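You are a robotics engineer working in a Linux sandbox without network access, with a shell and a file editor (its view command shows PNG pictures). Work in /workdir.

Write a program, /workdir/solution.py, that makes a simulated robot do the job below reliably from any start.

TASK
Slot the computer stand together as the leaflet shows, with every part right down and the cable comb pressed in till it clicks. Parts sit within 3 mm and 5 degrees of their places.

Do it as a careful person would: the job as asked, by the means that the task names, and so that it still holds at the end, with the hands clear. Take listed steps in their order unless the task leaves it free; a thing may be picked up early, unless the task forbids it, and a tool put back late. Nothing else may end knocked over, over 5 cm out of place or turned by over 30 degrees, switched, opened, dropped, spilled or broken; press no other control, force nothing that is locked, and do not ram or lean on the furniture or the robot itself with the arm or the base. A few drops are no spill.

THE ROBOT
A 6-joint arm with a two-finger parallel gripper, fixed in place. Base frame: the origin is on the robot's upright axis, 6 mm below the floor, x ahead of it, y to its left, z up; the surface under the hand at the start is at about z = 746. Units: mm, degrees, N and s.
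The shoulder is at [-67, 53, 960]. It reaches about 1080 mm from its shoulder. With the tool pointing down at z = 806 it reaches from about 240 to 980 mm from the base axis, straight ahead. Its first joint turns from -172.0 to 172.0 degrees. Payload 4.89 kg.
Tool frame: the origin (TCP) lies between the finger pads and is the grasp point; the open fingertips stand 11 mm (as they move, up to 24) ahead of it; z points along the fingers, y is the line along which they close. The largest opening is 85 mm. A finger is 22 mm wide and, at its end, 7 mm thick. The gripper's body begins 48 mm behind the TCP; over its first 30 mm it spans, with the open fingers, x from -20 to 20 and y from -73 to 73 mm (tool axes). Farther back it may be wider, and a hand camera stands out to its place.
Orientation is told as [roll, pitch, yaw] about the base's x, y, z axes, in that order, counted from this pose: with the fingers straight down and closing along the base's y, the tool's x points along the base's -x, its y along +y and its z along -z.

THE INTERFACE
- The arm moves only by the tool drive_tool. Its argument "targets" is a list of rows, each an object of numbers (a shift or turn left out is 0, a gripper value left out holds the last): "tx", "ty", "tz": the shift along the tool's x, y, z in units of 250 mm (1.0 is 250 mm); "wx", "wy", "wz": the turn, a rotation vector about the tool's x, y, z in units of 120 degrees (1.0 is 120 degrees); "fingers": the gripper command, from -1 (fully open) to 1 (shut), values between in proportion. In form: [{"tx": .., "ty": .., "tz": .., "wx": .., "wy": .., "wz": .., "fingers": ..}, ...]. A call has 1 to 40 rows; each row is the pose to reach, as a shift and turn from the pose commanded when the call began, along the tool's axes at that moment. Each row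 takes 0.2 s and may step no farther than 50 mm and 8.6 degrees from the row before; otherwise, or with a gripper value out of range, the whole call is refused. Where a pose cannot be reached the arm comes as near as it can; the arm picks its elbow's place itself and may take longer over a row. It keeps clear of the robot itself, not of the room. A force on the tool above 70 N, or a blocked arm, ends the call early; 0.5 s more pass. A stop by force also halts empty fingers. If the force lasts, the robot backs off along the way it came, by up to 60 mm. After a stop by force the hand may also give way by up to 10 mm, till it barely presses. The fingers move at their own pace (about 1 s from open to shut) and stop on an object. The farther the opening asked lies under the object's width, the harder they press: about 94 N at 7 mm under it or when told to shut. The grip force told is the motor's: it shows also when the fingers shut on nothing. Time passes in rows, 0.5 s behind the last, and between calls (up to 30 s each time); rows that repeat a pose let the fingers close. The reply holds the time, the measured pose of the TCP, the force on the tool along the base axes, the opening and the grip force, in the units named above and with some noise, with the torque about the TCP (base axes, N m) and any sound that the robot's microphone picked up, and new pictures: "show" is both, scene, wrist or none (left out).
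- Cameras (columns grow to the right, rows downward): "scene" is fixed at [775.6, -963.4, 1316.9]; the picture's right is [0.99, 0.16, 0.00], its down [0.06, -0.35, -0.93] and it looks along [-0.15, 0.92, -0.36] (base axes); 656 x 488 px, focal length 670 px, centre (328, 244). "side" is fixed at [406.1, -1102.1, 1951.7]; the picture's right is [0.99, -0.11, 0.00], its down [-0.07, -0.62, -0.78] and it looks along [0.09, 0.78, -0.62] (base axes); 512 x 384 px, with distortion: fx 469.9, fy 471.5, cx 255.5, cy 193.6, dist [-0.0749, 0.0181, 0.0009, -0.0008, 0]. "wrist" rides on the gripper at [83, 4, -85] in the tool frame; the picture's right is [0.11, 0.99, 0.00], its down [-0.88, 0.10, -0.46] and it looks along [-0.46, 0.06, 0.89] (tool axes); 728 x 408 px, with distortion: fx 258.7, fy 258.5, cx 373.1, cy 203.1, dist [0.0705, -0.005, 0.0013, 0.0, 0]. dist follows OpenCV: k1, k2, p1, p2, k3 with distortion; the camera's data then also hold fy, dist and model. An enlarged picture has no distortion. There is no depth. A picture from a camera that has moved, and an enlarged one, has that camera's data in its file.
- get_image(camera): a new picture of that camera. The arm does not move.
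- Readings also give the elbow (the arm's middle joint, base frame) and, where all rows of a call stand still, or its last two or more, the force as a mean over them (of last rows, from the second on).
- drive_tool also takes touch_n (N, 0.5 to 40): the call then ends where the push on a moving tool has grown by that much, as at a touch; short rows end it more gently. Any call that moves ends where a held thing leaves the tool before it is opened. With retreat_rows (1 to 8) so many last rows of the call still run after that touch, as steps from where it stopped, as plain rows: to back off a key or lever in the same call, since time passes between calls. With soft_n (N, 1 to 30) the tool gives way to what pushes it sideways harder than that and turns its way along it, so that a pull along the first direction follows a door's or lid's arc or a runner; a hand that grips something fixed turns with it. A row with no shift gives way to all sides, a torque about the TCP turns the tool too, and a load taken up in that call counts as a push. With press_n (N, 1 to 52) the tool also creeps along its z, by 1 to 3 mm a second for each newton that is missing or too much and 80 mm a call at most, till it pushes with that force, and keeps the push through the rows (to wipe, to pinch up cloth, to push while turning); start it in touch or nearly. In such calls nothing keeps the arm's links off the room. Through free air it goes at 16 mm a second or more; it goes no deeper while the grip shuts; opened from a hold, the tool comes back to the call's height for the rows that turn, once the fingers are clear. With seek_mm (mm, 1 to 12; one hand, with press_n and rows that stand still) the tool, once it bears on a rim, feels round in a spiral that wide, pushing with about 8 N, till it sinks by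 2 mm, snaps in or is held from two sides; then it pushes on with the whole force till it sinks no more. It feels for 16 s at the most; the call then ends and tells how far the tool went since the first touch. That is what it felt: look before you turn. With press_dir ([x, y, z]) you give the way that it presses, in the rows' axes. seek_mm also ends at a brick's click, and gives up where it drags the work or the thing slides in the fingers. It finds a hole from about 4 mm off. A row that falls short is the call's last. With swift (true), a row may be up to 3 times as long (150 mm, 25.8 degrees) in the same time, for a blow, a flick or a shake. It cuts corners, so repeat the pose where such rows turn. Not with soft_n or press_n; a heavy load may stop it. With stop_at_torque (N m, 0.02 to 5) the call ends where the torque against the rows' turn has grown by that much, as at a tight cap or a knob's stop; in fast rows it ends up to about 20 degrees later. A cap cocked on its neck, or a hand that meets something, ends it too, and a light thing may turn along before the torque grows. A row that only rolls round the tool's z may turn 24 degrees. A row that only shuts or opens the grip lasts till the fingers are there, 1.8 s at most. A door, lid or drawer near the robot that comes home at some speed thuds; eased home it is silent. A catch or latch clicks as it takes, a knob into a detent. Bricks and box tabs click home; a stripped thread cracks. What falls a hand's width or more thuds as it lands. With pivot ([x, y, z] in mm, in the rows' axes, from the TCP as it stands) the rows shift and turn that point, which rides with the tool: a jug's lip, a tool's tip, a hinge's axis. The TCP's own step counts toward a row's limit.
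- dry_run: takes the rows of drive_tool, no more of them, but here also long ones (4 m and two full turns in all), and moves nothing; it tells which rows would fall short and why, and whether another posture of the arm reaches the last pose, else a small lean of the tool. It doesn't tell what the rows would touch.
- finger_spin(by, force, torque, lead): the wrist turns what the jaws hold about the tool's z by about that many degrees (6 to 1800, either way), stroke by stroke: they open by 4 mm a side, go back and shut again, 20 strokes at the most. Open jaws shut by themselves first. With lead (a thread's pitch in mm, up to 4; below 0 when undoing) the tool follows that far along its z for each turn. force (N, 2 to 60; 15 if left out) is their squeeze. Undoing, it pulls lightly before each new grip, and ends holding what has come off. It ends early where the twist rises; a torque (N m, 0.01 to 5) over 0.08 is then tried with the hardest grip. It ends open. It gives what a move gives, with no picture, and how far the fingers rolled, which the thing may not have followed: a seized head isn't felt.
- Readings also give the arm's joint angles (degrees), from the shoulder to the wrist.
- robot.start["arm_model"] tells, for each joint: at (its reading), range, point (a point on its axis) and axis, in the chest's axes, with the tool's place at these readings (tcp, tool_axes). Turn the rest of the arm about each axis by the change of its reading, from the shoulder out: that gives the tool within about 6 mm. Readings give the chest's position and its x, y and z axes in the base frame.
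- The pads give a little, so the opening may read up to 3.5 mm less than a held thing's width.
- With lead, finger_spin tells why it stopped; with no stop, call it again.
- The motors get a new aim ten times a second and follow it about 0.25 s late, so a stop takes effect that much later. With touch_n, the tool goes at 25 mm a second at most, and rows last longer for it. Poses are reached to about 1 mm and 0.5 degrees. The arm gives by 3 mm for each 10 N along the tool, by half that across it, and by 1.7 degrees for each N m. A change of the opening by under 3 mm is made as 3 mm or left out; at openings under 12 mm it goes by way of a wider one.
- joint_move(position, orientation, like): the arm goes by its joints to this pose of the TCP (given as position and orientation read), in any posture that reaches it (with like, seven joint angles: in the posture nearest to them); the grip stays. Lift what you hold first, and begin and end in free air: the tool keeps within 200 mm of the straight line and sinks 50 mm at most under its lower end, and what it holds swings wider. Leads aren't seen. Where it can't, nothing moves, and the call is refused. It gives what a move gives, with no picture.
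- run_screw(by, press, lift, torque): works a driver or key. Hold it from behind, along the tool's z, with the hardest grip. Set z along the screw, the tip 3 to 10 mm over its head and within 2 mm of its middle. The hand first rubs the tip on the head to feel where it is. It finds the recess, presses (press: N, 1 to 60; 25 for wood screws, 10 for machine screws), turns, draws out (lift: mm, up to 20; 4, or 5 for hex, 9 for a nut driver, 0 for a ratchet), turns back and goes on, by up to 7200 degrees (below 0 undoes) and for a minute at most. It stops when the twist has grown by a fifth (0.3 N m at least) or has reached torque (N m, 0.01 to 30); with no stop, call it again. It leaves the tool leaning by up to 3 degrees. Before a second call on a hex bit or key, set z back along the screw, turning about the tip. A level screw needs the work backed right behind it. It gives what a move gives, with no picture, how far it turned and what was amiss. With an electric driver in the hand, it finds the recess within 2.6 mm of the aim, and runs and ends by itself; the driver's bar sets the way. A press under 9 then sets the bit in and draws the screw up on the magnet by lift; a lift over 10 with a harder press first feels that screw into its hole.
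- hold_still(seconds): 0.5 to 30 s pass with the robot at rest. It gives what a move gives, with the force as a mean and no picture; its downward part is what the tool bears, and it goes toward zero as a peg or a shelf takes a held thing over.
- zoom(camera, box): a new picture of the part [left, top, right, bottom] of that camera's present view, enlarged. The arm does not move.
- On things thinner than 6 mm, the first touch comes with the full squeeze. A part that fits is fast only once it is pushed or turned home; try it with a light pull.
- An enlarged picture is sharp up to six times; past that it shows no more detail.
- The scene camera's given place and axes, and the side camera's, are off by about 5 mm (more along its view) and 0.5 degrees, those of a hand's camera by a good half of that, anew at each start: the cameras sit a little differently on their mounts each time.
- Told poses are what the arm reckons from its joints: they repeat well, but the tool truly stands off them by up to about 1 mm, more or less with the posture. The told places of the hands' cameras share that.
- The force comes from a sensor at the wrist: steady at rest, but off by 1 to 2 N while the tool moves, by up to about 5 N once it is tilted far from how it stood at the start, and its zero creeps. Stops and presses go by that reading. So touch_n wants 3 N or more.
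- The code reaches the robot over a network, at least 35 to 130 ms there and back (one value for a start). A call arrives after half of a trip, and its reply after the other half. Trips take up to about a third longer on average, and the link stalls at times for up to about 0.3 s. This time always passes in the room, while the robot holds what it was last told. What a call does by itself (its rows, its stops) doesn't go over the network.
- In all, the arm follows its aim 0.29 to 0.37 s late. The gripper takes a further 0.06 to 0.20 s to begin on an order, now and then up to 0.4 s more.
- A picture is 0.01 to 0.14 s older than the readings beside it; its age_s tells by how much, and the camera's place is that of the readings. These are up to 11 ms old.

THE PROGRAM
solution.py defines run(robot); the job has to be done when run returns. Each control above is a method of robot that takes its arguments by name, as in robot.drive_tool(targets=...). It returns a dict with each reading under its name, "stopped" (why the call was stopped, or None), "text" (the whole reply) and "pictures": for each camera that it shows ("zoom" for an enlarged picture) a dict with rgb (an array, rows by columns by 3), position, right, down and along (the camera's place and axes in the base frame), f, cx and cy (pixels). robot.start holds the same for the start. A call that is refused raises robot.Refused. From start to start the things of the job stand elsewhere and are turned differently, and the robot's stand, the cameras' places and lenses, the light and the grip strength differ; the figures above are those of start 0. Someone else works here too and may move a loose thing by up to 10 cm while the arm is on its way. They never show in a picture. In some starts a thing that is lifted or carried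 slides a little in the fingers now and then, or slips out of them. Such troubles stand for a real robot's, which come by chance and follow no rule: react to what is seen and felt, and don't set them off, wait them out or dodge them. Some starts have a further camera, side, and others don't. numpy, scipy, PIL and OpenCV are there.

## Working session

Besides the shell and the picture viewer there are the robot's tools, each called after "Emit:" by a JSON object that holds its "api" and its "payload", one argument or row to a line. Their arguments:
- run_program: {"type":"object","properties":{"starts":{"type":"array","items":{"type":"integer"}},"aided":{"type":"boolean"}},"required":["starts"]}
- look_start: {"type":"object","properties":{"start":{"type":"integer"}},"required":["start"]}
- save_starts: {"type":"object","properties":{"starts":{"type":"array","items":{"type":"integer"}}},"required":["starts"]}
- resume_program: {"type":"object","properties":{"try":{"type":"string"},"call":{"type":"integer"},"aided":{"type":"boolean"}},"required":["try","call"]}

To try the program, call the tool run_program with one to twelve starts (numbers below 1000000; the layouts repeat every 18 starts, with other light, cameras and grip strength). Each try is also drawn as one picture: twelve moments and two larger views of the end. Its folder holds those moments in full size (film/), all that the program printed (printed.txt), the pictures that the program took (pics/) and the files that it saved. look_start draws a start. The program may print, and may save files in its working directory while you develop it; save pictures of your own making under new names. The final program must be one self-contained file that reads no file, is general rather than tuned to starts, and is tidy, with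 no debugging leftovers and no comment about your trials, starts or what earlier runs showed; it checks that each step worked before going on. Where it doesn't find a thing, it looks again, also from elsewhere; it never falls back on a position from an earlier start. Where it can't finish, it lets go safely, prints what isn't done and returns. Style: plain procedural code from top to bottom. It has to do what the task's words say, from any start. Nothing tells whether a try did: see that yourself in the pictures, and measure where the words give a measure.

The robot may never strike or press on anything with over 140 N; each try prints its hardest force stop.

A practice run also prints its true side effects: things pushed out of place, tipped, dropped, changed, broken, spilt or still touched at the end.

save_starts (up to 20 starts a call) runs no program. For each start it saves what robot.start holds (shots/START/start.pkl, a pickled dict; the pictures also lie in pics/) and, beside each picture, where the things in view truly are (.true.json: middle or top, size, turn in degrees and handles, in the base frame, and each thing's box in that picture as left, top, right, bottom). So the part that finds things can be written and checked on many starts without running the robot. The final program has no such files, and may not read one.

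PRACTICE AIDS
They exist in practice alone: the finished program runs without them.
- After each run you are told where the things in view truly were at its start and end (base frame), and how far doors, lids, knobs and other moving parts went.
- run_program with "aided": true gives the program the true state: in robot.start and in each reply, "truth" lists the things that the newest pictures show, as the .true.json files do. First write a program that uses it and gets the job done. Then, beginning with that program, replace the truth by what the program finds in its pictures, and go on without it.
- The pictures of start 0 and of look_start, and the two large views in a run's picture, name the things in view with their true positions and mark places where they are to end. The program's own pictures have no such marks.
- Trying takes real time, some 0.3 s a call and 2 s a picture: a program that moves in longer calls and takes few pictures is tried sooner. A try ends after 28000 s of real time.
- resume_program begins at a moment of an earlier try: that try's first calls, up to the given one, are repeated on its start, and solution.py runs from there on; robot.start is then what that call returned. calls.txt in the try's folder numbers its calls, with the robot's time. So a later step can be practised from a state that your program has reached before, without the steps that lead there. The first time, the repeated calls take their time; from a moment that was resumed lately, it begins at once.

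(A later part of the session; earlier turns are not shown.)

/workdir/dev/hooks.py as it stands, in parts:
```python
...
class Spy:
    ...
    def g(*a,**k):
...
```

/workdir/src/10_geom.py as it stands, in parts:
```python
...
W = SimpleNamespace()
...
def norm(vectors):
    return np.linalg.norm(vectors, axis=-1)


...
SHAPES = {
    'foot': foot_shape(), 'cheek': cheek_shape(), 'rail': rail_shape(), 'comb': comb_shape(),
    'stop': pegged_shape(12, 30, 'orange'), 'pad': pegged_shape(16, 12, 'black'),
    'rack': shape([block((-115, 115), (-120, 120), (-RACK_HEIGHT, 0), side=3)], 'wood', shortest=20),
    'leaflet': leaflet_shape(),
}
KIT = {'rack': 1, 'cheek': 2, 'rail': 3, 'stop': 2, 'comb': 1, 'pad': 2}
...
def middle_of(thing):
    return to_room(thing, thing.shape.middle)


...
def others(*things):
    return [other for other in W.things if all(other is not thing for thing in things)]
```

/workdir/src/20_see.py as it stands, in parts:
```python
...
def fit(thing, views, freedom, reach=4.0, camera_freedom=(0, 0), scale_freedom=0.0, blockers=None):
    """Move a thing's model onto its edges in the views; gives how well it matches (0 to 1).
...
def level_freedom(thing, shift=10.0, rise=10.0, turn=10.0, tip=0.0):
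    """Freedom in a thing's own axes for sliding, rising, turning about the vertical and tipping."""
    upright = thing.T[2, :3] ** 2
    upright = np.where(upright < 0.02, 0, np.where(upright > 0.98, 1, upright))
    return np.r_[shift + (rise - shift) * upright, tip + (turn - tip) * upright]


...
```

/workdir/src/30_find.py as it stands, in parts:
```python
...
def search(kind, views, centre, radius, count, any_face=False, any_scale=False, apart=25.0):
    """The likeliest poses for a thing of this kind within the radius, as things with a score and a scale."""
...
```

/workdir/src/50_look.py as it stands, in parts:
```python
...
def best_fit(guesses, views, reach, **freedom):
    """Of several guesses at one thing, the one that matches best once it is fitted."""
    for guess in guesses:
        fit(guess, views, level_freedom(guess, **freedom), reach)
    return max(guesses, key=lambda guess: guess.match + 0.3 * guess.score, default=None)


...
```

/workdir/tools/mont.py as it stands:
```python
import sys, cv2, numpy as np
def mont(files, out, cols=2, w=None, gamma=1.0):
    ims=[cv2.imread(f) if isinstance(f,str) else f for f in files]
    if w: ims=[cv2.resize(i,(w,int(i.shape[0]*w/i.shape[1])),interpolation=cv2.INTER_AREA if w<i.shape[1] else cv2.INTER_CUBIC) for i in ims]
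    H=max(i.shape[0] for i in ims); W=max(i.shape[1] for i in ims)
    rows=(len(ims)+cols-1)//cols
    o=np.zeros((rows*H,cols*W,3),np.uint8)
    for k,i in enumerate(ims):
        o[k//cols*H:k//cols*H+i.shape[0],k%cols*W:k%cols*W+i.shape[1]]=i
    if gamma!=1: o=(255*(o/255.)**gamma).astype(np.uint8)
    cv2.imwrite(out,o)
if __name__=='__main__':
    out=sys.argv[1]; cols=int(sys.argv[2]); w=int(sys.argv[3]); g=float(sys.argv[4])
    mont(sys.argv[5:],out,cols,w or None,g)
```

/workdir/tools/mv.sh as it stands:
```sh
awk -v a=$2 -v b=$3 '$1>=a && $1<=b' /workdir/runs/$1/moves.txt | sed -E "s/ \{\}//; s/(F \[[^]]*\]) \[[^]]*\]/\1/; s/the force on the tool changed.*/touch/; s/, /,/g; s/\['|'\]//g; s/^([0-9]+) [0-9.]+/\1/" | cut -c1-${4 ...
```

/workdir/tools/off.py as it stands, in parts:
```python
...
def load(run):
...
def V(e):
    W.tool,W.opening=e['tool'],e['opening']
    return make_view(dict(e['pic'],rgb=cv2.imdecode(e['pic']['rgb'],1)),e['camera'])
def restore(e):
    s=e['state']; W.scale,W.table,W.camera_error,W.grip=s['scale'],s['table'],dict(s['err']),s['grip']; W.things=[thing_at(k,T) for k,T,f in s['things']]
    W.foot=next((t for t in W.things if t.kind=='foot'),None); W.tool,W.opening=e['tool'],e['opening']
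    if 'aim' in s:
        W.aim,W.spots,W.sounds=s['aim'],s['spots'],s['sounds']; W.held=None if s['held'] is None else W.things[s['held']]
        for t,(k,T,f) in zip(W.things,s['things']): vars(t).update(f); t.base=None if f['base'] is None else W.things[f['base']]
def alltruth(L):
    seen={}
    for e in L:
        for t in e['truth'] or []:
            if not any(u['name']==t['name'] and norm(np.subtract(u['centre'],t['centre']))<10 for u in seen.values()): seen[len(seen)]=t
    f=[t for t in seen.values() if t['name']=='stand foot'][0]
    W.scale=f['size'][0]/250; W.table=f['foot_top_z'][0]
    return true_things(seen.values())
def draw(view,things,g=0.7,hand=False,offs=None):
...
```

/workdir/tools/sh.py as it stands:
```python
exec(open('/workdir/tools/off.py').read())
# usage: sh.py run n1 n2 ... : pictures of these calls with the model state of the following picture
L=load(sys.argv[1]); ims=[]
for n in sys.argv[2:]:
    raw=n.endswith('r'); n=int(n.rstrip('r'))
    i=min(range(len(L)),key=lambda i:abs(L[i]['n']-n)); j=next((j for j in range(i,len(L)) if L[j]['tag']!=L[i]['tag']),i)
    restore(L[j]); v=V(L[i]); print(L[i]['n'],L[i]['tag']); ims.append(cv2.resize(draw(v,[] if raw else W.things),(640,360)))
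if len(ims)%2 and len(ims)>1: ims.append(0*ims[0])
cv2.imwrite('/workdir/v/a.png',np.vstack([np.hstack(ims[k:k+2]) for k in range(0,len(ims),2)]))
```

View /workdir/runs/022_start10/film.png

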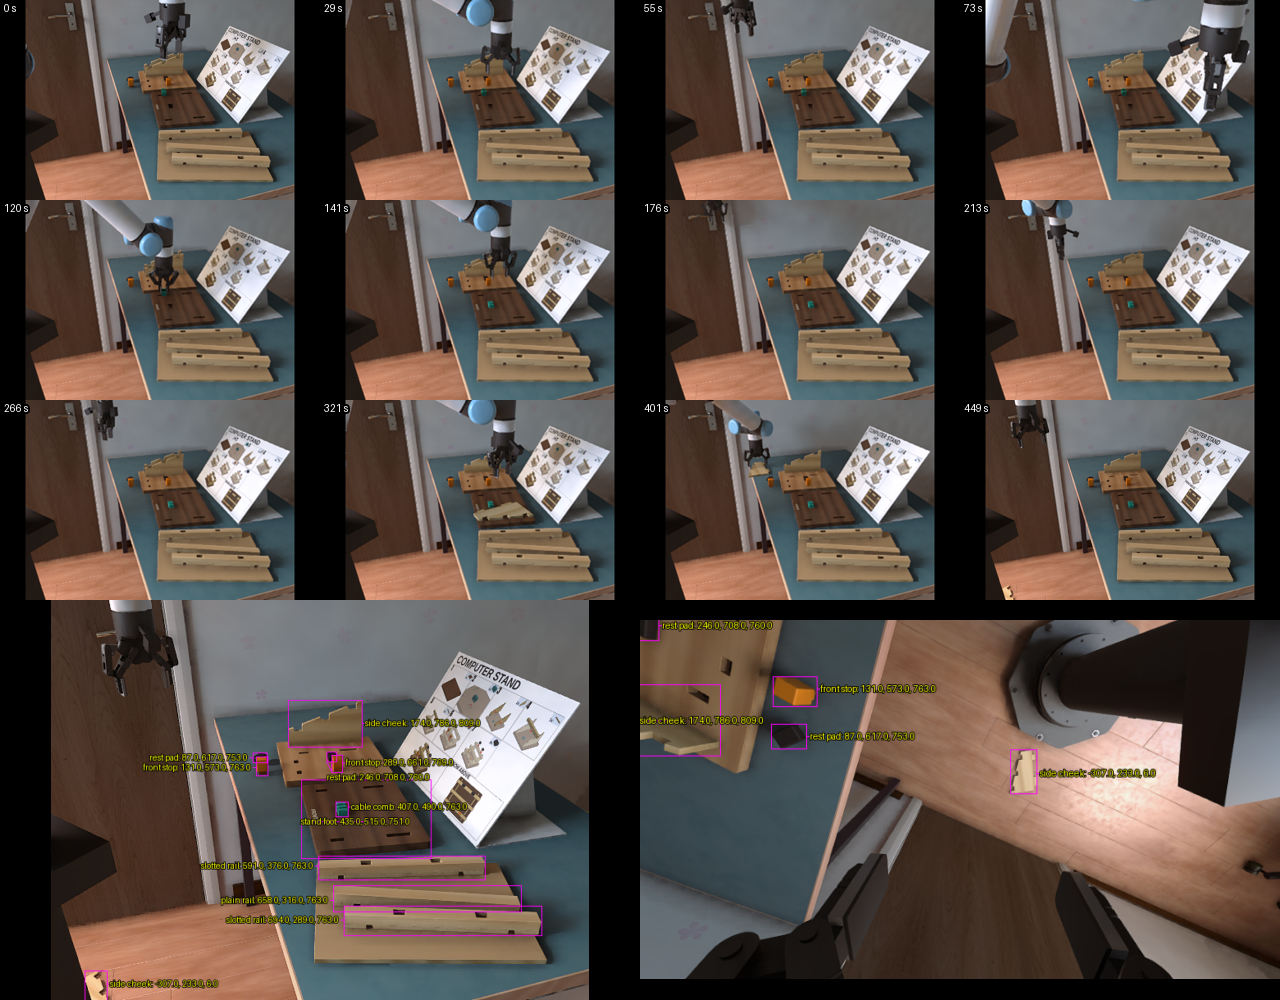

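```bash
cd /workdir && python3 - <<'E'
exec(open('tools/off.py').read())
L=load('runs/022_start10')
print([(e['n'],e['tag']) for e in L[:30]])
E
python3 tools/sh.py runs/022_start10 31r 33r 35r 37r
```

```text
[(2, 'find_foot'), (4, 'find_foot'), (6, 'find_foot'), (8, 'calibrate'), (9, 'calibrate'), (11, 'calibrate'), (12, 'calibrate'), (15, 'calibrate'), (16, 'calibrate'), (18, 'calibrate'), (19, 'calibrate'), (21, 'calibrate'), (22, 'calibrate'), (24, 'calibrate'), (25, 'calibrate'), (27, 'take_stock/survey'), (29, 'take_stock/survey'), (31, 'take_stock/survey'), (33, 'take_stock/survey'), (35, 'take_stock/survey'), (37, 'take_stock/survey'), (39, 'take_stock/survey'), (41, 'take_stock/survey'), (43, 'take_stock/survey'), (45, 'take_stock/survey'), (47, 'install/fetch/measure'), (49, 'install/fetch/measure'), (51, 'install/pick/still_there'), (58, 'install/insert/measure_seat'), (59, 'install/insert/measure_seat')]
31 take_stock/survey
33 take_stock/survey
35 take_stock/survey
37 take_stock/survey
```

```bash
cd /workdir; awk '$1>=45 && $1<=135' runs/022_start5/dbg.txt | cut -c1-220 | grep -v likeliest | head -50
```

```text
45 take_stock foot(649,233,751 l0 s0.00 m0.94 h0.93 e0.89 true+1-0+0) leaflet(948,451,874 l0 s0.61 m0.75 h0.00 e0.75) rack(531,504,751 l0 s0.82 m0.69 h0.00 e0.65) cheek(522,540,808 l0 s0.76 m0.63 h0.00 e0.60 true+1+0+1) 
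49     measure comb(795,345,753 l0 s0.44 m0.90 true+0+1-0) -> True
49   plan comb(795,345,753 l0 s0.44 m0.90 true+0+1-0) 4s
49     plan comb(795,345,753 l0 s0.44 m0.90 true+0+1-0) -> grasp at <0,-0,33.2> w19 o35 goal lean 0
51       still_there comb(795,345,753 l0 s0.44 m0.93 true-0+1-0) -> True
58       measure_grip comb(507,307,785 l0 s0.44 m0.89 true+1+0-1) [ 0.1  0.1 33.4]
65       lose comb(507,307,753 l0 s0.44 m0.89 true+1+0-0)
65     set_down <507,307,744.9>
65   turn_up comb(507,307,753 l0 s0.44 m0.89 true+1+0-0)
75       measure comb(508,307,752 l0 s0.47 m0.85 true-0+0+1) -> True
75   plan comb(508,307,752 l0 s0.47 m0.85 true-0+0+1)
75     plan comb(508,307,752 l0 s0.47 m0.85 true-0+0+1) -> grasp at <0,-0,33.2> w19 o35 goal lean 0
78       still_there comb(508,307,752 l0 s0.47 m0.93 true+0-0+1) -> True
85       measure_grip comb(557,331,786 l0 s0.47 m0.93 true-0+1-0) [-0.4 -0.1 33.1]
92       lose comb(557,331,753 l0 s0.47 m0.93 true-0+1+0)
92     set_down <557,332,744.9>
92   turn_up comb(557,331,753 l0 s0.47 m0.93 true-0+1+0)
102       measure comb(557,331,753 l0 s0.00 m0.83 true-0+1+0) -> True
102   plan comb(557,331,753 l0 s0.00 m0.83 true-0+1+0)
102     plan comb(557,331,753 l0 s0.00 m0.83 true-0+1+0) -> grasp at <0,0,32.3> w33 o49 goal lean 0
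104       still_there comb(557,328,753 l0 s0.00 m0.16 true-50-29+0) -> False
104       !! pick Setback it has moved
111     measure comb(557,328,753 l0 s0.00 m0.16 true-50-29+0) -> False
111     lose comb(557,328,753 l0 s0.00 m0.16 true-50-29+0)
122       measure comb(508,299,753 l0 s0.45 m0.89 true-1+0-0) -> True
122   plan comb(508,299,753 l0 s0.45 m0.89 true-1+0-0)
122     plan comb(508,299,753 l0 s0.45 m0.89 true-1+0-0) -> grasp at <-0,-0,32.3> w33 o49 goal lean 0
124       still_there comb(507,298,753 l0 s0.45 m0.91 true-0+1-0) -> True
131       measure_grip comb(457,432,803 l0 s0.45 m0.86 true+1+0-1) [-0.   0.2 32.3]
```

```bash
cd /workdir && awk '$1==45' runs/022_start5/dbg.txt | cut -c1-1200; for s in 3 4 7 8; do sh tools/rep.sh 022 $s; done
```

```text
45   likeliest rack -> [rack(531,504,751 l0 s0.82 m0.69 h0.00 e0.65) rack(8,489,751 l0 s0.63 m0.61 h0.00 e0.78) rack(34,514,751 l0 s0.57 m0.52 h0.00 e0.74) rack(285,238,750 l0 s0.54 m0.43 h0.00 e0.61)] 4s
45   likeliest cheek -> [cheek(522,540,808 l0 s0.76 m0.63 h0.00 e0.60 true+1+0+1) cheek(509,590,809 l0 s0.73 m0.61 h0.00 e0.61 true+1+1+0)] 4s
45   likeliest rail -> [rail(735,69,764 l0 s0.88 m0.77 h0.07 e0.79 true+1-1-1) rail(831,-28,764 l0 s0.83 m0.77 h0.69 e0.77 true+0-1-1) rail(781,15,764 l0 s0.82 m0.70 h0.71 e0.69 true+0-1-1) rail(706,40,764 l0 s0.66 m0.57 h0.08 e0.21 true+30+28-1)] 5s
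45   likeliest stop -> [stop(551,430,769 l0 s0.66 m0.00 true+1-1-0) stop(543,675,762 l0 s0.56 m0.00 true+9-246+7)] 5s
45   likeliest comb -> [comb(795,345,753 l0 s0.51 m0.00 true+0+1+0)]
45   likeliest pad -> [pad(536,490,759 l0 s0.50 m0.00 true+0-1+1) pad(630,265,760 l0 s0.36 m0.00 true-94+224+0) pad(336,558,753 l0 s0.35 m0.00 true+0-1+1)] 6s
45 take_stock foot(649,233,751 l0 s0.00 m0.94 h0.93 e0.89 true+1-0+0) leaflet(948,451,874 l0 s0.61 m0.75 h0.00 e0.75) rack(531,504,751 l0 s0.82 m0.69 h0.00 e0.65) cheek(522,540,808 l0 s0.76 m0.63 h0.00 e0.60 true+1+0+1) cheek(509,590,809 l0 s0.73 m0.61 h0.00 e0.61 true+1+1+0) rail(735,69,764 l0 s0.88 m0.77 h0.07 e0.79 true+1-1-1) rail(831,-28,764 l0 s0.83 m0.77 h0.69 e0.77 true+0-1-1) rail(781,15,764 l0 s0.82 m0.70 h0.71 e0.69 true+0-1-1) stop(551,430,769 l0 s0.66 m0.00 true+1-1-0) stop(543,675,762 l0 s0.56 m0.00 true+9-246+7) comb(795,345,753 l0 s0.51 m0.00 true+0+1+0) pad(536,490,759 l0 s0.50 m0.00 true+0-1+1) pad(630,265,760 l0 s0.36 m0.00 true-94+224+0) 27s
== 022_start3
m0.89  s0.991 | !!58 INJECTED comb; !!58 measure_seat dropped; off@98[0.2,-0.3,-1.4,0.0,0.0,0.1] cc@98| rc@134| !!150 INJECTED cheek; !!150 measure_seat dropped; TURN_UP@181 TURN_UP@212 TURN_UP@242 TURN_UP@272 lc@312| !!330 INJECTED rail; !!330 measure_seat dropped; notthere@345:rail notthere@351:rail notthere@355:rail notthere@379:rail !!381 withdraw the arm was stopped on its way; real 657 robot 473 cpu 103 pics 151 clock 658
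== 022_start4
m0.91  s0.950 | off@76[-0.2,0.3,-1.4,-0.0,-0.0,-0.4] cc@76| rc@111| !!126 measure_seat it slipped out of the fingers; lc@173| !!190 measure_seat it slipped out of the fingers; notthere@205:rail f3.6 p0.7 mr@246| fr@284| !!302 INJECTED rail; !!302 measure_seat dropped; notthere@317:rail notthere@321:rail notthere@326:rail notthere@331:rail notthere@356:rail notthere@361:rail notthere@367:rail !!374 turn_up there is no way to take hold of it; notthere@383:rail notthere@395:rail notthere@400:rail notthere@404:rail notthere@430:rail notthere@437:rail notthere@443:rail notthere@450:rail notthere@463:rail notthere@468:rail notthere@472:rail notthere@478:rail notthere@503:rail notthere@512:rail notthere@518:rail notthere@522:rail notthere@549:rail notthere@555:rail notthere@561:rail notthere@567:rail !!567 recover GiveUp it was not found; real 920 robot 681 cpu 157 pics 276 clock 949
== 022_start7
m0.88  s1.071 | cc@75| rc@112| lc@150| !!161 close_on the fingers met something on the way down; !!182 INJECTED rail; !!182 measure_seat dropped; notthere@211:rail !!217 turn_up there is no way to take hold of it; !!256 fetch GiveUp it was not found; real 440 robot 292 cpu 72 pics 127 clock 403
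== 022_start8
m0.91  s0.946 | off@73[0.3,-0.2,-1.4,0.0,0.0,0.1] cc@73| rc@108| !!124 INJECTED cheek; !!124 measure_seat dropped; lc@170| !!187 INJECTED rail; !!187 measure_seat dropped; !!210 close_on the fingers did not close on it; !!221 pick it has moved; !!232 close_on the fingers met something on the way down; notthere@239:rail f6.2 P!6.0 P!6.1 P!6.0 P!6.2 P!6.0 off@309[0.6,0.0,5.2,0.0,-0.6,0.0] P!8.1 P!8.1 PRESS_ON@326 off@334[0.4,0.1,5.1,0.0,-0.6,0.1] P!5.5 P!5.4 P!5.5 P!5.6 P!5.6 STRAIGHTEN@378 off@386[1.7,-0.2,6.0,0.0,0.3,-0.2] P!8.2 P!8.2 PRESS_ON@403 off@411[0.7,0.3,5.2,0.0,-0.7,0.1] P!6.0 P!6.1 P!5.8 P!6.0 P!5.7 STRAIGHTEN@453 off@461[1.7,-0.3,5.8,-0.0,0.3,0.1] P!8.1 P!8.3 PRESS_ON@478 off@486[1.0,0.1,5.1,0.0,-0.6,0.3] P!5.7 P!6.0 P!5.7 P!5.8 P!6.0 STRAIGHTEN@528 off@536[0.7,-0.4,5.9,0.0,0.5,-0.1] P!8.1 P!8.2 PRESS_ON@553 off@561[0.6,0.1,5.1,-0.0,-0.6,0.1] P!5.5 P!5.6 P!5.7 P!5.7 P!5.5 STRAIGHTEN@603 !!603 install GiveUp the fingers met something on the way down; real 1162 robot 1001 cpu 80 pics 159 clock 935
```

```bash
cd /workdir && awk '$1>=100 && $1<=335' runs/022_start8/dbg.txt | cut -c1-200 | grep -v likeliest | grep -v fit_foot | head -70; python3 - <<'E'
exec(open('tools/off.py').read())
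L=load('runs/022_start8')
for e in L:
    if e['n'] in (107,108,169,170) or 262<e['n']<335:
        print(e['n'],e['tag'][-20:],[(t['name'][:6],np.round(t['centre'],1).tolist(),t['yaw'],t['tilt']) for t in e['truth'] if t['name'] in('side cheek','plain rail')])
print(L[-1]['truth'][0])
E
```

```text
108   offset_of cheek(645,271,809 l0 s0.00 m0.86 h0.00 e0.72 true-0+0+1) -> [ 0.3 -0.1 -0.  -0.2  0.   0. ]
108 install right cheek -> cheek(645,271,809 l0 s0.00 m0.86 h0.00 e0.72 true-0+0+1)
114     measure cheek(398,628,808 l0 s0.00 m0.84 h0.00 e0.78 true-0-0+1) -> True
114   plan cheek(398,628,808 l0 s0.00 m0.84 h0.00 e0.78 true-0-0+1) -> grasp at <8,0,67.4> w9 o25 goal lean 0
117     still_there cheek(398,628,808 l0 s0.00 m0.86 h0.00 e0.73 true-0-0+1) -> True
124       lose cheek(499,492,884 l0 s0.00 m0.86 h0.00 e0.73 true-35+26-65)
124 !! INJECTED cheek
124       !! measure_seat Setback dropped
137       measure cheek(463,518,819 l0 s0.00 m0.86 h0.00 e0.79 true-0-0+0) -> True
137   plan cheek(463,518,819 l0 s0.00 m0.86 h0.00 e0.79 true-0-0+0) -> grasp at <8,0,67.4> w9 o25 goal lean 0
141     still_there cheek(463,519,819 l0 s0.00 m0.83 h0.00 e0.68 true-0-1+0) -> True
153       measure_grip cheek(550,424,846 l0 s0.00 m0.86 h0.00 e0.68 true-0+0+0) [ 7.8 -0.4 67.6]
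155     feel_down -> 0.3
159     push <557,427,831.8> 42 -> True height 0.2
170   offset_of cheek(550,423,809 l0 s0.00 m0.86 h0.00 e0.68 true+0+1+1) -> [-0.1 -0.1 -0.  -0.2  0.1 -0.1]
170 install left cheek -> cheek(550,423,809 l0 s0.00 m0.86 h0.00 e0.68 true+0+1+1) 8s
176     measure rail(726,145,768 l0 s0.00 m0.96 h0.00 e0.91 true+0+0+1) -> True
176   plan rail(726,145,768 l0 s0.00 m0.96 h0.00 e0.91 true+0+0+1) -> grasp at <43,-0,9.6> w19 o35 goal lean 0
179     still_there rail(726,145,768 l0 s0.00 m0.94 h0.00 e0.90 true+0-0+1) -> True
184     still_there rail(726,145,768 l0 s0.00 m0.91 h0.00 e0.92 true+0+1+1) -> True
187       lose rail(638,294,876 l0 s0.00 m0.91 h0.00 e0.92 true+12-40-39)
187 !! INJECTED rail
187       !! measure_seat Setback dropped
202       measure rail(681,250,820 l32 s0.00 m0.78 h0.14 e0.62 true-1+0-2) -> True
202   plan rail(681,250,820 l32 s0.00 m0.78 h0.14 e0.62 true-1+0-2) -> grasp at <-66,0,9.6> w19 o35 goal lean 0
206     still_there rail(680,250,821 l32 s0.00 m0.68 h0.26 e0.52 true-0-0-3) -> True
210       !! close_on Setback the fingers did not close on it
218     measure rail(680,250,818 l90 s0.00 m0.86 h0.27 e0.92 true-0+1+0) -> True
218   plan rail(680,250,818 l90 s0.00 m0.86 h0.27 e0.92 true-0+1+0)
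218     plan rail(680,250,818 l90 s0.00 m0.86 h0.27 e0.92 true-0+1+0) -> grasp at <-83,-0,3.5> w19 o35 goal lean 55
221       still_there rail(681,251,818 l90 s0.00 m0.40 h0.02 e0.69 true+1+0-0) -> False
221       !! pick Setback it has moved
228     measure rail(682,251,818 l90 s0.00 m0.84 h0.42 e0.75 true+0+0-1) -> True
228   plan rail(682,251,818 l90 s0.00 m0.84 h0.42 e0.75 true+0+0-1)
228     plan rail(682,251,818 l90 s0.00 m0.84 h0.42 e0.75 true+0+0-1) -> grasp at <-84,-0,2.0> w19 o35 goal lean 60
230       still_there rail(682,249,818 l90 s0.00 m0.80 h0.02 e0.72 true+0+2-1) -> True
232         !! close_on Setback the fingers met something on the way down
239     measure rail(678,248,825 l0 s0.00 m0.12 h0.03 e0.45 true-51-96-27) -> False
239     lose rail(678,248,825 l0 s0.00 m0.12 h0.03 e0.45 true-51-96-27)
252       measure rail(626,152,796 l32 s0.00 m0.78 h0.04 e0.68 true+1+0+2) -> True
252   plan rail(626,152,796 l32 s0.00 m0.78 h0.04 e0.68 true+1+0+2) -> grasp at <-66,0,9.6> w19 o35 goal lean 0
256     still_there rail(626,152,797 l32 s0.00 m0.86 h0.00 e0.85 true+1+0+1) -> True
261     still_there rail(627,152,796 l32 s0.00 m0.84 h0.00 e0.90 true+0+0+2) -> True
266       measure_grip rail(598,347,877 l0 s0.00 m0.92 h0.00 e0.90 true-0+1+2) [-66.6  -0.2   9.5]
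266       refit cheek(646,271,809 l0 s0.00 m0.00 h0.00 e0.00 true-1+1+1)
266       refit cheek(550,423,809 l0 s0.00 m0.87 h0.00 e0.76 true-0+1+1)
268     feel_down -> 6.2
274     push <562,404,848.7> 42 -> False height 6.0
280     push <562,404,848.7> 42 -> False height 6.1
286     push <562,404,848.7> 42 -> False height 6.0
292     push <562,404,848.7> 42 -> False height 6.2
298     push <562,404,848.7> 42 -> False height 6.0
309   offset_of rail(598,347,833 l1 s0.00 m0.92 h0.00 e0.90 true+0-0+3) -> [ 0.6  0.   5.2  0.  -0.6  0. ]
316     push <637,283,862.8> 42 -> False height 8.1
325     push <557,412,862.8> 42 -> False height 8.1
326   press_on rail(598,347,833 l1 s0.00 m0.92 h0.00 e0.90 true+0-0+3)
334   offset_of rail(598,347,833 l1 s0.00 m0.92 h0.00 e0.90 true+0-0+3) -> [ 0.4  0.1  5.1  0.  -0.6  0.1]
334     plan rail(598,347,833 l1 s0.00 m0.92 h0.00 e0.90 true+0-0+3) -> grasp at <43,-0,9.6> w19 o35 goal lean 0
107 install/offset_of [('side c', [398.0, 628.0, 809.0], -63.0, 0), ('side c', [645.0, 271.0, 810.0], -58.0, 0), ('plain ', [726.0, 145.0, 769.0], 33.0, 0)]
108 install/offset_of [('side c', [398.0, 628.0, 809.0], -63.0, 0), ('side c', [645.0, 271.0, 810.0], -58.0, 0), ('plain ', [726.0, 145.0, 769.0], 33.0, 0)]
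169 install/offset_of [('side c', [550.0, 424.0, 810.0], -58.0, 0), ('side c', [645.0, 271.0, 810.0], -58.0, 0), ('plain ', [726.0, 145.0, 769.0], 33.0, 0)]
170 install/offset_of [('side c', [550.0, 424.0, 810.0], -58.0, 0), ('side c', [645.0, 271.0, 810.0], -58.0, 0), ('plain ', [726.0, 145.0, 769.0], 33.0, 0)]
264 /insert/measure_seat [('side c', [550.0, 424.0, 810.0], -58.0, 0), ('side c', [645.0, 272.0, 810.0], -58.0, 0), ('plain ', [598.0, 348.0, 879.0], -58.0, 179)]
265 /insert/measure_seat [('side c', [550.0, 424.0, 810.0], -58.0, 0), ('side c', [645.0, 272.0, 810.0], -58.0, 0), ('plain ', [598.0, 348.0, 879.0], -58.0, 179)]
266 re_seat/measure_grip [('side c', [550.0, 424.0, 810.0], -58.0, 0), ('side c', [645.0, 272.0, 810.0], -58.0, 0), ('plain ', [598.0, 348.0, 879.0], -58.0, 179)]
303 install/offset_of [('side c', [551.0, 423.0, 810.0], -58.0, 1), ('side c', [645.0, 271.0, 810.0], -58.0, 0), ('plain ', [598.0, 347.0, 836.0], -58.0, 180)]
304 install/offset_of [('side c', [551.0, 423.0, 810.0], -58.0, 1), ('side c', [645.0, 271.0, 810.0], -58.0, 0), ('plain ', [598.0, 347.0, 836.0], -58.0, 180)]
305 install/offset_of [('side c', [551.0, 423.0, 810.0], -58.0, 1), ('side c', [645.0, 271.0, 810.0], -58.0, 0), ('plain ', [598.0, 347.0, 836.0], -58.0, 180)]
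307 install/offset_of [('side c', [551.0, 423.0, 810.0], -58.0, 1), ('side c', [645.0, 271.0, 810.0], -58.0, 0), ('plain ', [598.0, 347.0, 836.0], -58.0, 180)]
308 install/offset_of [('side c', [551.0, 423.0, 810.0], -58.0, 1), ('side c', [645.0, 271.0, 810.0], -58.0, 0), ('plain ', [598.0, 347.0, 836.0], -58.0, 180)]
309 install/offset_of [('side c', [551.0, 423.0, 810.0], -58.0, 1), ('side c', [645.0, 271.0, 810.0], -58.0, 0), ('plain ', [598.0, 347.0, 836.0], -58.0, 180)]
328 install/offset_of [('side c', [551.0, 424.0, 810.0], -58.0, 0), ('side c', [646.0, 272.0, 810.0], -58.0, 0), ('plain ', [598.0, 347.0, 836.0], -58.0, 180)]
329 install/offset_of [('side c', [551.0, 424.0, 810.0], -58.0, 0), ('side c', [646.0, 272.0, 810.0], -58.0, 0), ('plain ', [598.0, 347.0, 836.0], -58.0, 180)]
330 install/offset_of [('side c', [551.0, 424.0, 810.0], -58.0, 0), ('side c', [646.0, 272.0, 810.0], -58.0, 0), ('plain ', [598.0, 347.0, 836.0], -58.0, 180)]
332 install/offset_of [('side c', [551.0, 424.0, 810.0], -58.0, 0), ('side c', [646.0, 272.0, 810.0], -58.0, 0), ('plain ', [598.0, 347.0, 836.0], -58.0, 180)]
333 install/offset_of [('side c', [551.0, 424.0, 810.0], -58.0, 0), ('side c', [646.0, 272.0, 810.0], -58.0, 0), ('plain ', [598.0, 347.0, 836.0], -58.0, 180)]
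334 install/offset_of [('side c', [551.0, 424.0, 810.0], -58.0, 0), ('side c', [646.0, 272.0, 810.0], -58.0, 0), ('plain ', [598.0, 347.0, 836.0], -58.0, 180)]
{'name': 'stand foot', 'centre': [598.0, 348.0, 757.0], 'size': [237.0, 189.0, 16.0], 'yaw': -58.0, 'tilt': 0, 'foot_top_z': [749.0, 765.0]}
```

```bash
cd /workdir; awk '$1>=328' runs/022_start3/dbg.txt | cut -c1-330; sh tools/mv.sh 022_start3 376 381 330;  cat runs/022_start3/printed.txt; echo; awk '$1>=300 && $1<=385' runs/022_start4/dbg.txt | cut -c1-330; echo; awk '$1>=155' runs/022_start7/dbg.txt | cut -c1-330
```

```text
330       lose rail(571,381,874 l0 s0.00 m0.91 h0.09 e0.90 true-89-63-116)
330 !! INJECTED rail
330       !! measure_seat Setback dropped
339       likeliest rail -> [rail(473,346,759 l80 s0.56 m0.60 h0.24 e0.29 true+9-28-1) rail(504,323,767 l70 s0.56 m0.42 h0.04 e0.23 true-22-5-9) rail(691,229,753 l82 s0.55 m0.39 h0.27 e0.22 true+12-14+1)] 4s
345       measure rail(474,352,761 l102 s0.00 m0.76 h0.00 e0.29 true+8-34-3) -> False
351       measure rail(504,313,762 l70 s0.00 m0.42 h0.06 e0.28 true-22+5-4) -> False
355       measure rail(710,243,739 l90 s0.00 m0.46 h0.00 e0.26 true-7-28+15) -> False
375       likeliest rail -> [rail(576,-220,854 l40 s0.56 m0.41 h0.00 e0.47 true+168+365-100) rail(-90,634,828 l92 s0.58 m0.42 h0.00 e0.45 true+572-316-70) rail(850,-173,857 l141 s0.57 m0.42 h0.00 e0.39 true-106+318-103) rail(-24,587,755 l89 s0.63 m0.39 h0.26 e0.39 true+506-269+3)] 10s
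379       measure rail(578,-207,878 l0 s0.00 m0.13 h0.11 e0.25 true+166+352-124) -> False
381   !! withdraw Setback the arm was stopped on its way
381 real 657.98 robot 473.89 cpu 103.27 pics 151 clock 658.3
376 measure 13 [628.7,-168.2,996.9] [-0.1,0.2,5.3] F [-0.4,-0.3,-0.4] w 49.9 0.1 j7 -34.7 []
378 measure 9 [637.9,-267.9,996.5] [-0.1,0.2,5.3] F [0.3,-0.5,-0.7] w 49.9 0.1 j7 -42.2 []
380 measure 20 [227.7,257.4,980.1] [-0.3,0.1,5.3] F [0.1,-1.1,-1.2] w 49.9 0.1 j7 25.9 ["out of reach,approached as far as the arm can: row 18 (row 18: the arm would meet the robot's body; short by 27.0 mm and 0.0 degrees)"]
381 withdraw 4 [227.8,257.5,983.4] [-0.1,0.2,5.3] F [-0.4,-0.1,-1.1] w 49.9 0.1 j7 25.8 ["out of reach,approached as far as the arm can: row 1 (row 1: the arm would meet the robot's body; short by 34.0 mm and 0.0 degrees)"]
Stopped at the middle rail: row 1 steps farther than a row can; nothing moved.
Not done: middle rail, front rail, rear rail, right stop, left stop, right pad, left pad
The hand could not withdraw: the arm was stopped on its way.

302       lose rail(733,327,902 l0 s0.00 m0.92 h0.83 e0.90 true+28-86-81)
302 !! INJECTED rail
302       !! measure_seat Setback dropped
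312       likeliest rail -> [rail(575,358,775 l89 s0.50 m0.40 h0.07 e0.62 true+3-0+30) rail(561,380,765 l87 s0.51 m0.23 h0.05 e0.60 true+17-22+40) rail(618,400,795 l100 s0.61 m0.30 h0.00 e0.42 true+21-22+32) rail(559,413,773 l18 s0.54 m0.28 h0.00 e0.32 true+19-55+32)] 4s
317       measure rail(582,368,770 l0 s0.00 m0.18 h0.13 e0.25 true-4-10+35) -> False
321       measure rail(570,351,778 l90 s0.00 m0.23 h0.11 e0.51 true+8+7+27) -> False
326       measure rail(630,366,807 l115 s0.00 m0.25 h0.05 e0.20 true+9+12+20) -> False
331       measure rail(568,412,771 l18 s0.00 m0.12 h0.31 e0.12 true+10-54+34) -> False
351       likeliest rail -> [rail(944,-250,861 l31 s0.50 m0.40 h0.13 e0.52 true-183+491-40) rail(617,-272,868 l157 s0.57 m0.48 h0.00 e0.32 true+144+513-47) rail(568,-311,863 l144 s0.60 m0.46 h0.00 e0.31 true+193+552-42) rail(376,298,760 l99 s0.54 m0.40 h0.14 e0.43 true+202+60+45)] 10s
356       measure rail(938,-260,846 l0 s0.00 m0.15 h0.14 e0.05 true-177+501-25) -> False
361       measure rail(627,-257,867 l0 s0.00 m0.11 h0.11 e0.03 true+134+498-46) -> False
367       measure rail(569,-312,873 l0 s0.00 m0.08 h0.07 e0.06 true+192+553-52) -> False
374       measure rail(377,305,738 l105 s0.00 m0.64 h0.01 e0.71 true+201+53+67) -> True
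374   plan rail(377,305,738 l105 s0.00 m0.64 h0.01 e0.71 true+201+53+67)
374     plan rail(377,305,738 l105 s0.00 m0.64 h0.01 e0.71 true+201+53+67) 6s
374     !! turn_up Setback there is no way to take hold of it
383     measure rail(389,289,737 l105 s0.00 m0.41 h0.00 e0.66 true+189+69+68) -> False
383     lose rail(389,289,737 l105 s0.00 m0.41 h0.00 e0.66 true+189+69+68)

156     measure rail(836,126,762 l0 s0.00 m0.96 h0.00 e0.78 true-1-3+1) -> True
156   plan rail(836,126,762 l0 s0.00 m0.96 h0.00 e0.78 true-1-3+1) -> grasp at <-48,0,7.6> w21 o37 goal lean 0
159     still_there rail(835,125,762 l0 s0.00 m0.95 h0.00 e0.90 true-0-2+1) -> True
161       !! close_on Setback the fingers met something on the way down
170     measure rail(836,125,762 l0 s0.00 m0.97 h0.01 e0.84 true-1-2+1) -> True
170   plan rail(836,125,762 l0 s0.00 m0.97 h0.01 e0.84 true-1-2+1) -> grasp at <-48,0,7.6> w21 o37 goal lean 0
173     still_there rail(835,125,762 l0 s0.00 m0.96 h0.00 e0.90 true-0-2+1) -> True
179     still_there rail(835,125,762 l0 s0.00 m0.93 h0.06 e0.90 true+0-2+1) -> True
182       lose rail(823,148,897 l0 s0.00 m0.93 h0.06 e0.90 true-33+12-134)
182 !! INJECTED rail
182       !! measure_seat Setback dropped
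192       likeliest rail -> [rail(791,161,762 l5 s0.76 m0.65 h0.70 e0.69 true-1-1+1) rail(825,180,763 l0 s0.53 m0.63 h0.08 e0.42 true-35-20+0) rail(845,87,765 l76 s0.68 m0.55 h0.01 e0.46 true+3-3-2) rail(875,102,760 l79 s0.58 m0.44 h0.02 e0.35 true-27-18+3)] 5s
198       measure rail(790,162,763 l0 s0.00 m0.91 h0.88 e0.63 true-0-2+0) -> True
205       likeliest rail -> [rail(863,-76,865 l34 s0.48 m0.42 h0.00 e0.81 true-15+160-102) rail(846,86,764 l81 s0.66 m0.54 h0.02 e0.44 true+2-2-1) rail(671,289,746 l12 s0.49 m0.40 h0.10 e0.55 true+118-87+17) rail(883,107,760 l81 s0.55 m0.45 h0.33 e0.28 true-35-23+3)] 5s
211       measure rail(841,-78,873 l0 s0.00 m0.18 h0.15 e0.22 true+7+162-110) -> False
217       measure rail(833,82,723 l81 s0.00 m0.62 h0.84 e0.43 true+15+2+40) -> True
217   plan rail(833,82,723 l81 s0.00 m0.62 h0.84 e0.43 true+15+2+40)
217     plan rail(833,82,723 l81 s0.00 m0.62 h0.84 e0.43 true+15+2+40) 7s
217     !! turn_up Setback there is no way to take hold of it
226     measure rail(788,204,762 l4 s0.00 m0.93 h0.87 e0.84 true+1-2+1) -> True
232     measure rail(788,204,763 l4 s0.00 m0.82 h0.83 e0.81 true+1-2+0) -> True
238     measure rail(788,204,763 l4 s0.00 m0.84 h0.84 e0.84 true+1-2+0) -> True
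244     measure rail(788,204,763 l4 s0.00 m0.86 h0.85 e0.84 true+1-2+0) -> True
250     measure rail(788,204,763 l4 s0.00 m0.84 h0.84 e0.82 true+1-2+0) -> True
256     measure rail(788,205,762 l4 s0.00 m0.85 h0.84 e0.80 true+1-3+1) -> True
256     !! fetch GiveUp it was not found
257 withdraw
257 real 440.35 robot 292.18 cpu 72.78 pics 127 clock 403.6
```

```bash
cd /workdir && cat > tools/sh2.py <<'E'
exec(open('/workdir/tools/off.py').read())
# usage: sh2.py run:n[r] ... : pictures from several runs, 2 per row
ims=[]; cur=None
for a in sys.argv[1:]:
    r,n=a.split(':')
    if r!=cur: L=load('/workdir/runs/'+r); cur=r
    raw=n.endswith('r'); n=int(n.rstrip('r'))
    i=min(range(len(L)),key=lambda i:abs(L[i]['n']-n)); j=next((j for j in range(i,len(L)) if L[j]['tag']!=L[i]['tag']),i)
    restore(L[j]); v=V(L[i]); print(r,L[i]['n'],L[i]['tag']); ims.append(cv2.resize(draw(v,[] if raw else W.things),(560,315)))
if len(ims)%2 and len(ims)>1: ims.append(0*ims[0])
cv2.imwrite('/workdir/v/a.png',np.vstack([np.hstack(ims[k:k+2]) for k in range(0,len(ims),2)]))
E
python3 tools/sh2.py 022_start3:337r 022_start3:341r 022_start4:309r 022_start4:371r 022_start7:189r 022_start7:214r
```

```text
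022_start3 337 install/fetch/recover
022_start3 341 install/fetch/recover/measure
022_start4 308 install/fetch/recover
022_start4 371 install/fetch/recover/measure
022_start7 188 install/fetch/recover
022_start7 214 install/fetch/recover/measure
```

View /workdir/v/a.png

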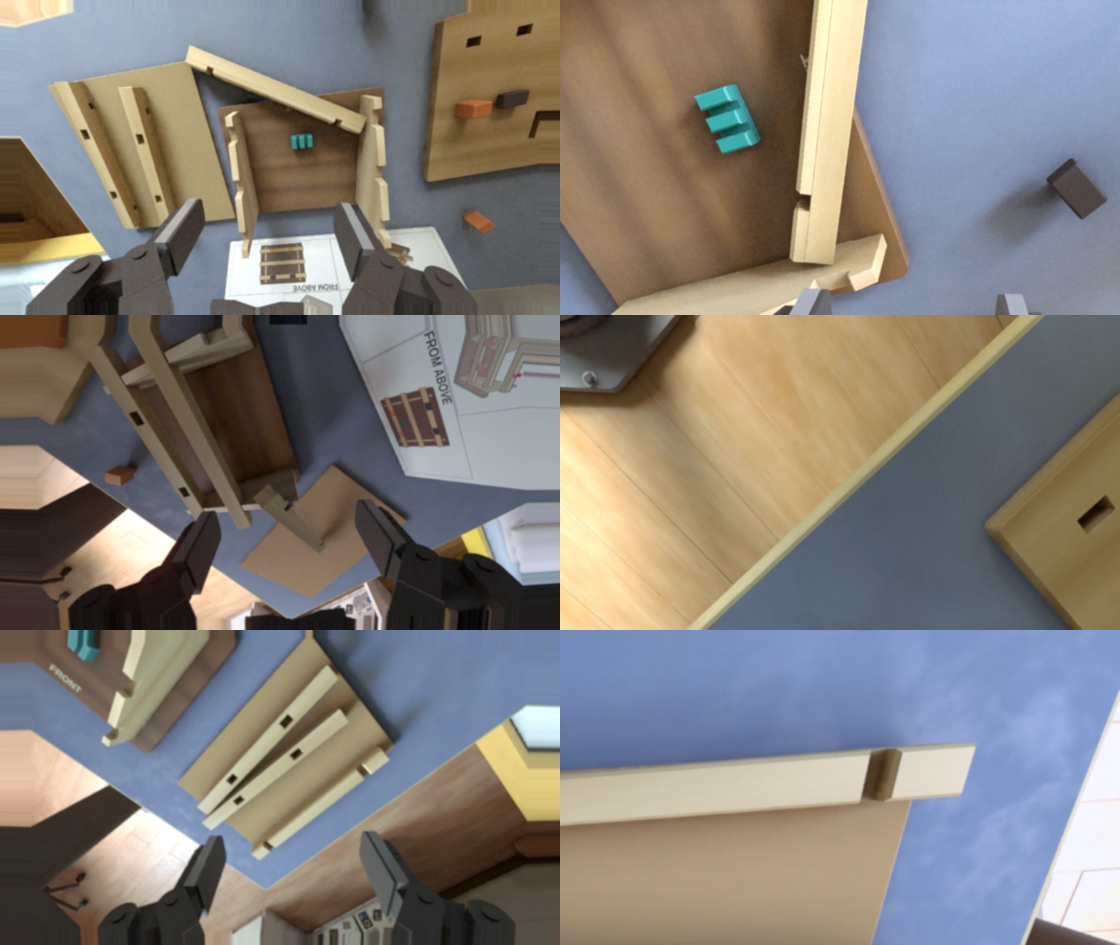

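```bash
cd /workdir && grep -B1 "slipped out" runs/02*/dbg.txt | grep lose | sed 's/runs.//; s/.dbg.txt//' | cut -c1-150; grep -l "left the tool" runs/*/moves.txt | wc -l; ls runs | wc -l; grep -c "left the tool" runs/01[01]*/moves.txt runs/02*/moves.txt | sed 's/runs.//; s/.moves.txt//' | tr '\n' ' '
```

```text
021_start1-57       lose comb(571,416,811 l0 s0.49 m0.93 true+13+47-53)
021_start1-79       lose comb(570,415,805 l0 s0.52 m0.95 true+8+23-47)
021_start1-172       lose cheek(420,687,856 l0 s0.63 m0.81 h0.00 e0.63 true-71+102-111)
021_start6-89       lose cheek(498,769,851 l0 s0.76 m0.90 h0.00 e0.83 true-2-2-33)
021_start6-651       lose pad(417,640,899 l0 s0.59 m0.92 true-48+28-138)
022_start15-572       lose stop(493,338,866 l0 s0.00 m0.93 true+101+28-37)
022_start4-126       lose cheek(402,575,868 l0 s0.00 m0.82 h0.00 e0.68 true-51+28-61)
022_start4-190       lose rail(777,160,901 l0 s0.00 m0.93 h0.16 e0.89 true+9+12-135)
6
49
010_start1:0 010_start3:0 011_start10:0 011_start12:0 011_start13:0 011_start15:0 011_start17:0 011_start2:1 011_start4:0 011_start5:0 011_start6:1 011_start7:0 011_start8:0 011_start9:0 020_start0:0 020_start12:0 020_start14:0 021_start1:3 021_start11:0 021_start12:0 021_start14:0 021_start17:0 021_start2:0 021_start6:2 021_start9:0 022_start10:0 022_start13:0 022_start15:1 022_start3:0 022_start4:2 022_start5:0 022_start7:0 022_start8:0 
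```

```bash
cd /workdir
cat > tools/t_stock.py <<'E'
exec(open('/workdir/tools/off.py').read())
import os
for run in sys.argv[1:]:
    L=load(run); T=alltruth([e for e in L if e['n']<=next(u['n'] for u in L if u['tag'].startswith('install'))])
    S=[e for e in L if e['tag'].startswith('take_stock')]; views=[V(e) for e in S]; restore(S[-1]); out=os.path.basename(run)[4:]
    for thing in others(W.foot):
        thing.T[2, 3] = W.table; fit(thing, views, level_freedom(thing, rise=0), 12)
    for kind in KIT:
        G=search(kind, views, W.foot.T[:3,3], 700, KIT[kind]+3, False)
        if SHAPES[kind].colour=='wood': best_fit(G, views, 6, rise=0.3, tip=0)
        if kind=='rack':
            c=np.mean([middle_of(t) for t in T if t.kind=='cheek'],0); true=lambda g: g is max([g for g in G if norm((middle_of(g)-c)[:2])<90],key=lambda g:g.score,default=None)
        else: true=lambda g: any(t.kind==kind and norm(middle_of(t)-middle_of(g))<11 for t in T)
        f=lambda g: f'{g.score*100:.0f}'+(f'/{g.match*100:.0f}/{g.ends*100:.0f}/{g.evidence:.0f}' if g.match else '')
        good=[g for g in G if true(g)]; bad=[g for g in G if not true(g)]
        out+=f' |{kind[:2]} '+('MISS ' if len(good)<KIT[kind] else '')+' '.join(f(g) for g in good[-1:])+' x '+' '.join(f(g)+f'@{norm((middle_of(g)-W.foot.T[:3,3])[:2]):.0f}' for g in bad[:1])
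        W.things+=good
    print(out,flush=True)
E
ls -d runs/02[0-2]_* | grep -v "020_start1[24]" > /tmp/l; (python3 tools/t_stock.py $(head -9 /tmp/l) > /tmp/a.txt 2>&1 &  python3 tools/t_stock.py $(tail -n +10 /tmp/l) > /tmp/b.txt 2>&1; wait); cat /tmp/a.txt /tmp/b.txt
```

```text
start0 |ra 79/71/70/78 x 58/47/63/-20@477 |ch 66/64/60/40 x 45/22/13/-407@362 |ra 75/60/70/61 x 58/51/9/-73@330 |st 43 x  |co 59 x  |pa 43 x 38@36
start1 |ra 76/64/58/33 x 55/40/15/-134@263 |ch 62/54/55/-68 x 31/20/19/-524@321 |ra 65/55/58/-41 x 58/51/22/-68@212 |st 53 x  |co 49 x  |pa 40 x 32@34
start11 |ra 84/77/76/101 x 56/47/71/-74@346 |ch 70/69/67/92 x 44/30/18/-263@381 |ra 80/75/73/130 x 65/58/20/-18@200 |st 58 x  |co 58 x  |pa 32 x 32@34
start12 |ra 81/76/74/121 x 60/68/98/11@674 |ch 68/68/69/87 x 36/29/17/-312@372 |ra 69/62/79/49 x 59/53/12/-58@194 |st 52 x  |co 50 x  |pa 51 x 30@35
start14 |ra 76/68/53/47 x 66/58/61/-3@397 |ch 65/76/67/122 x 38/26/26/-253@342 |ra 74/69/80/111 x 63/53/27/-40@421 |st 60 x  |co 42 x  |pa 31 x 
start17 |ra 74/53/60/-52 x 53/31/26/-236@286 |ch 65/53/44/-75 x 33/21/15/-432@326 |ra 63/41/34/-180 x 50/37/12/-177@218 |st 54 x  |co 43 x  |pa 35 x 33@33
start2 |ra 82/76/68/109 x 57/48/63/-14@483 |ch 68/70/65/114 x 40/30/20/-324@354 |ra 78/70/67/143 x 62/56/21/-31@257 |st 67 x  |co 55 x  |pa 38 x 38@33
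start6 |ra 81/76/75/119 x 53/47/23/-96@291 |ch 66/68/67/70 x 43/32/27/-311@333 |ra 78/63/78/75 x 59/51/18/-63@316 |st 66 x  |co 54 x  |pa 44 x 
start9 |ra 77/48/50/-96 x 53/32/21/-221@258 |ch 63/55/46/-49 x 33/21/15/-370@372 |ra 78/57/47/-26 x 57/46/15/-112@207 |st 60 x  |co 51 x  |pa 44 x 33@35
start10 |ra 74/64/53/34 x 64/57/37/-22@255 |ch 70/64/63/51 x 33/21/17/-505@326 |ra 69/76/81/157 x 59/55/17/-33@207 |st 66 x  |co 58 x  |pa 33 x 27@37
start13 |ra 82/61/55/10 x 59/51/76/-14@442 |ch 66/53/56/-66 x 46/27/20/-321@385 |ra 70/52/49/-40 x 60/41/12/-166@333 |st 52 x  |co 48 x  |pa 43 x 36@37
start15 |ra 81/80/77/141 x 63/55/37/-28@259 |ch 69/73/70/137 x 39/31/23/-297@398 |ra 77/72/73/105 x 63/55/14/-39@249 |st 68 x  |co 58 x  |pa 45 x 39@37
start3 |ra 81/76/69/112 x 55/41/21/-34@575 |ch 70/65/64/50 x 37/22/15/-481@356 |ra 74/68/76/134 x 60/60/19/1@254 |st 58 x  |co 44 x  |pa 48 x 35@34
start4 |ra 76/68/72/61 x 56/43/65/-106@299 |ch 66/59/55/-10 x 39/29/17/-323@325 |ra 77/67/76/62 x 61/53/22/-52@348 |st 56 x  |co 54 x  |pa 47 x 38@32
start5 |ra 81/69/65/68 x 64/61/86/2@684 |ch 73/61/61/12 x 38/25/18/-417@339 |ra 81/69/69/129 x 66/57/20/-24@202 |st 54 x  |co 51 x  |pa 34 x 36@37
start7 |ra 79/65/62/44 x 57/44/22/-115@258 |ch 65/62/59/27 x 37/23/15/-444@330 |ra 60/48/63/-112 x 55/52/13/-73@248 |st 54 x  |co 54 x  |pa 44 x 32@38
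start8 |ra 82/78/70/154 x 61/47/37/-22@398 |ch 70/69/63/131 x 35/24/15/-467@308 |ra 64/57/66/-8 x 57/43/16/-176@328 |st 66 x  |co 57 x  |pa 50 x 38@33
```

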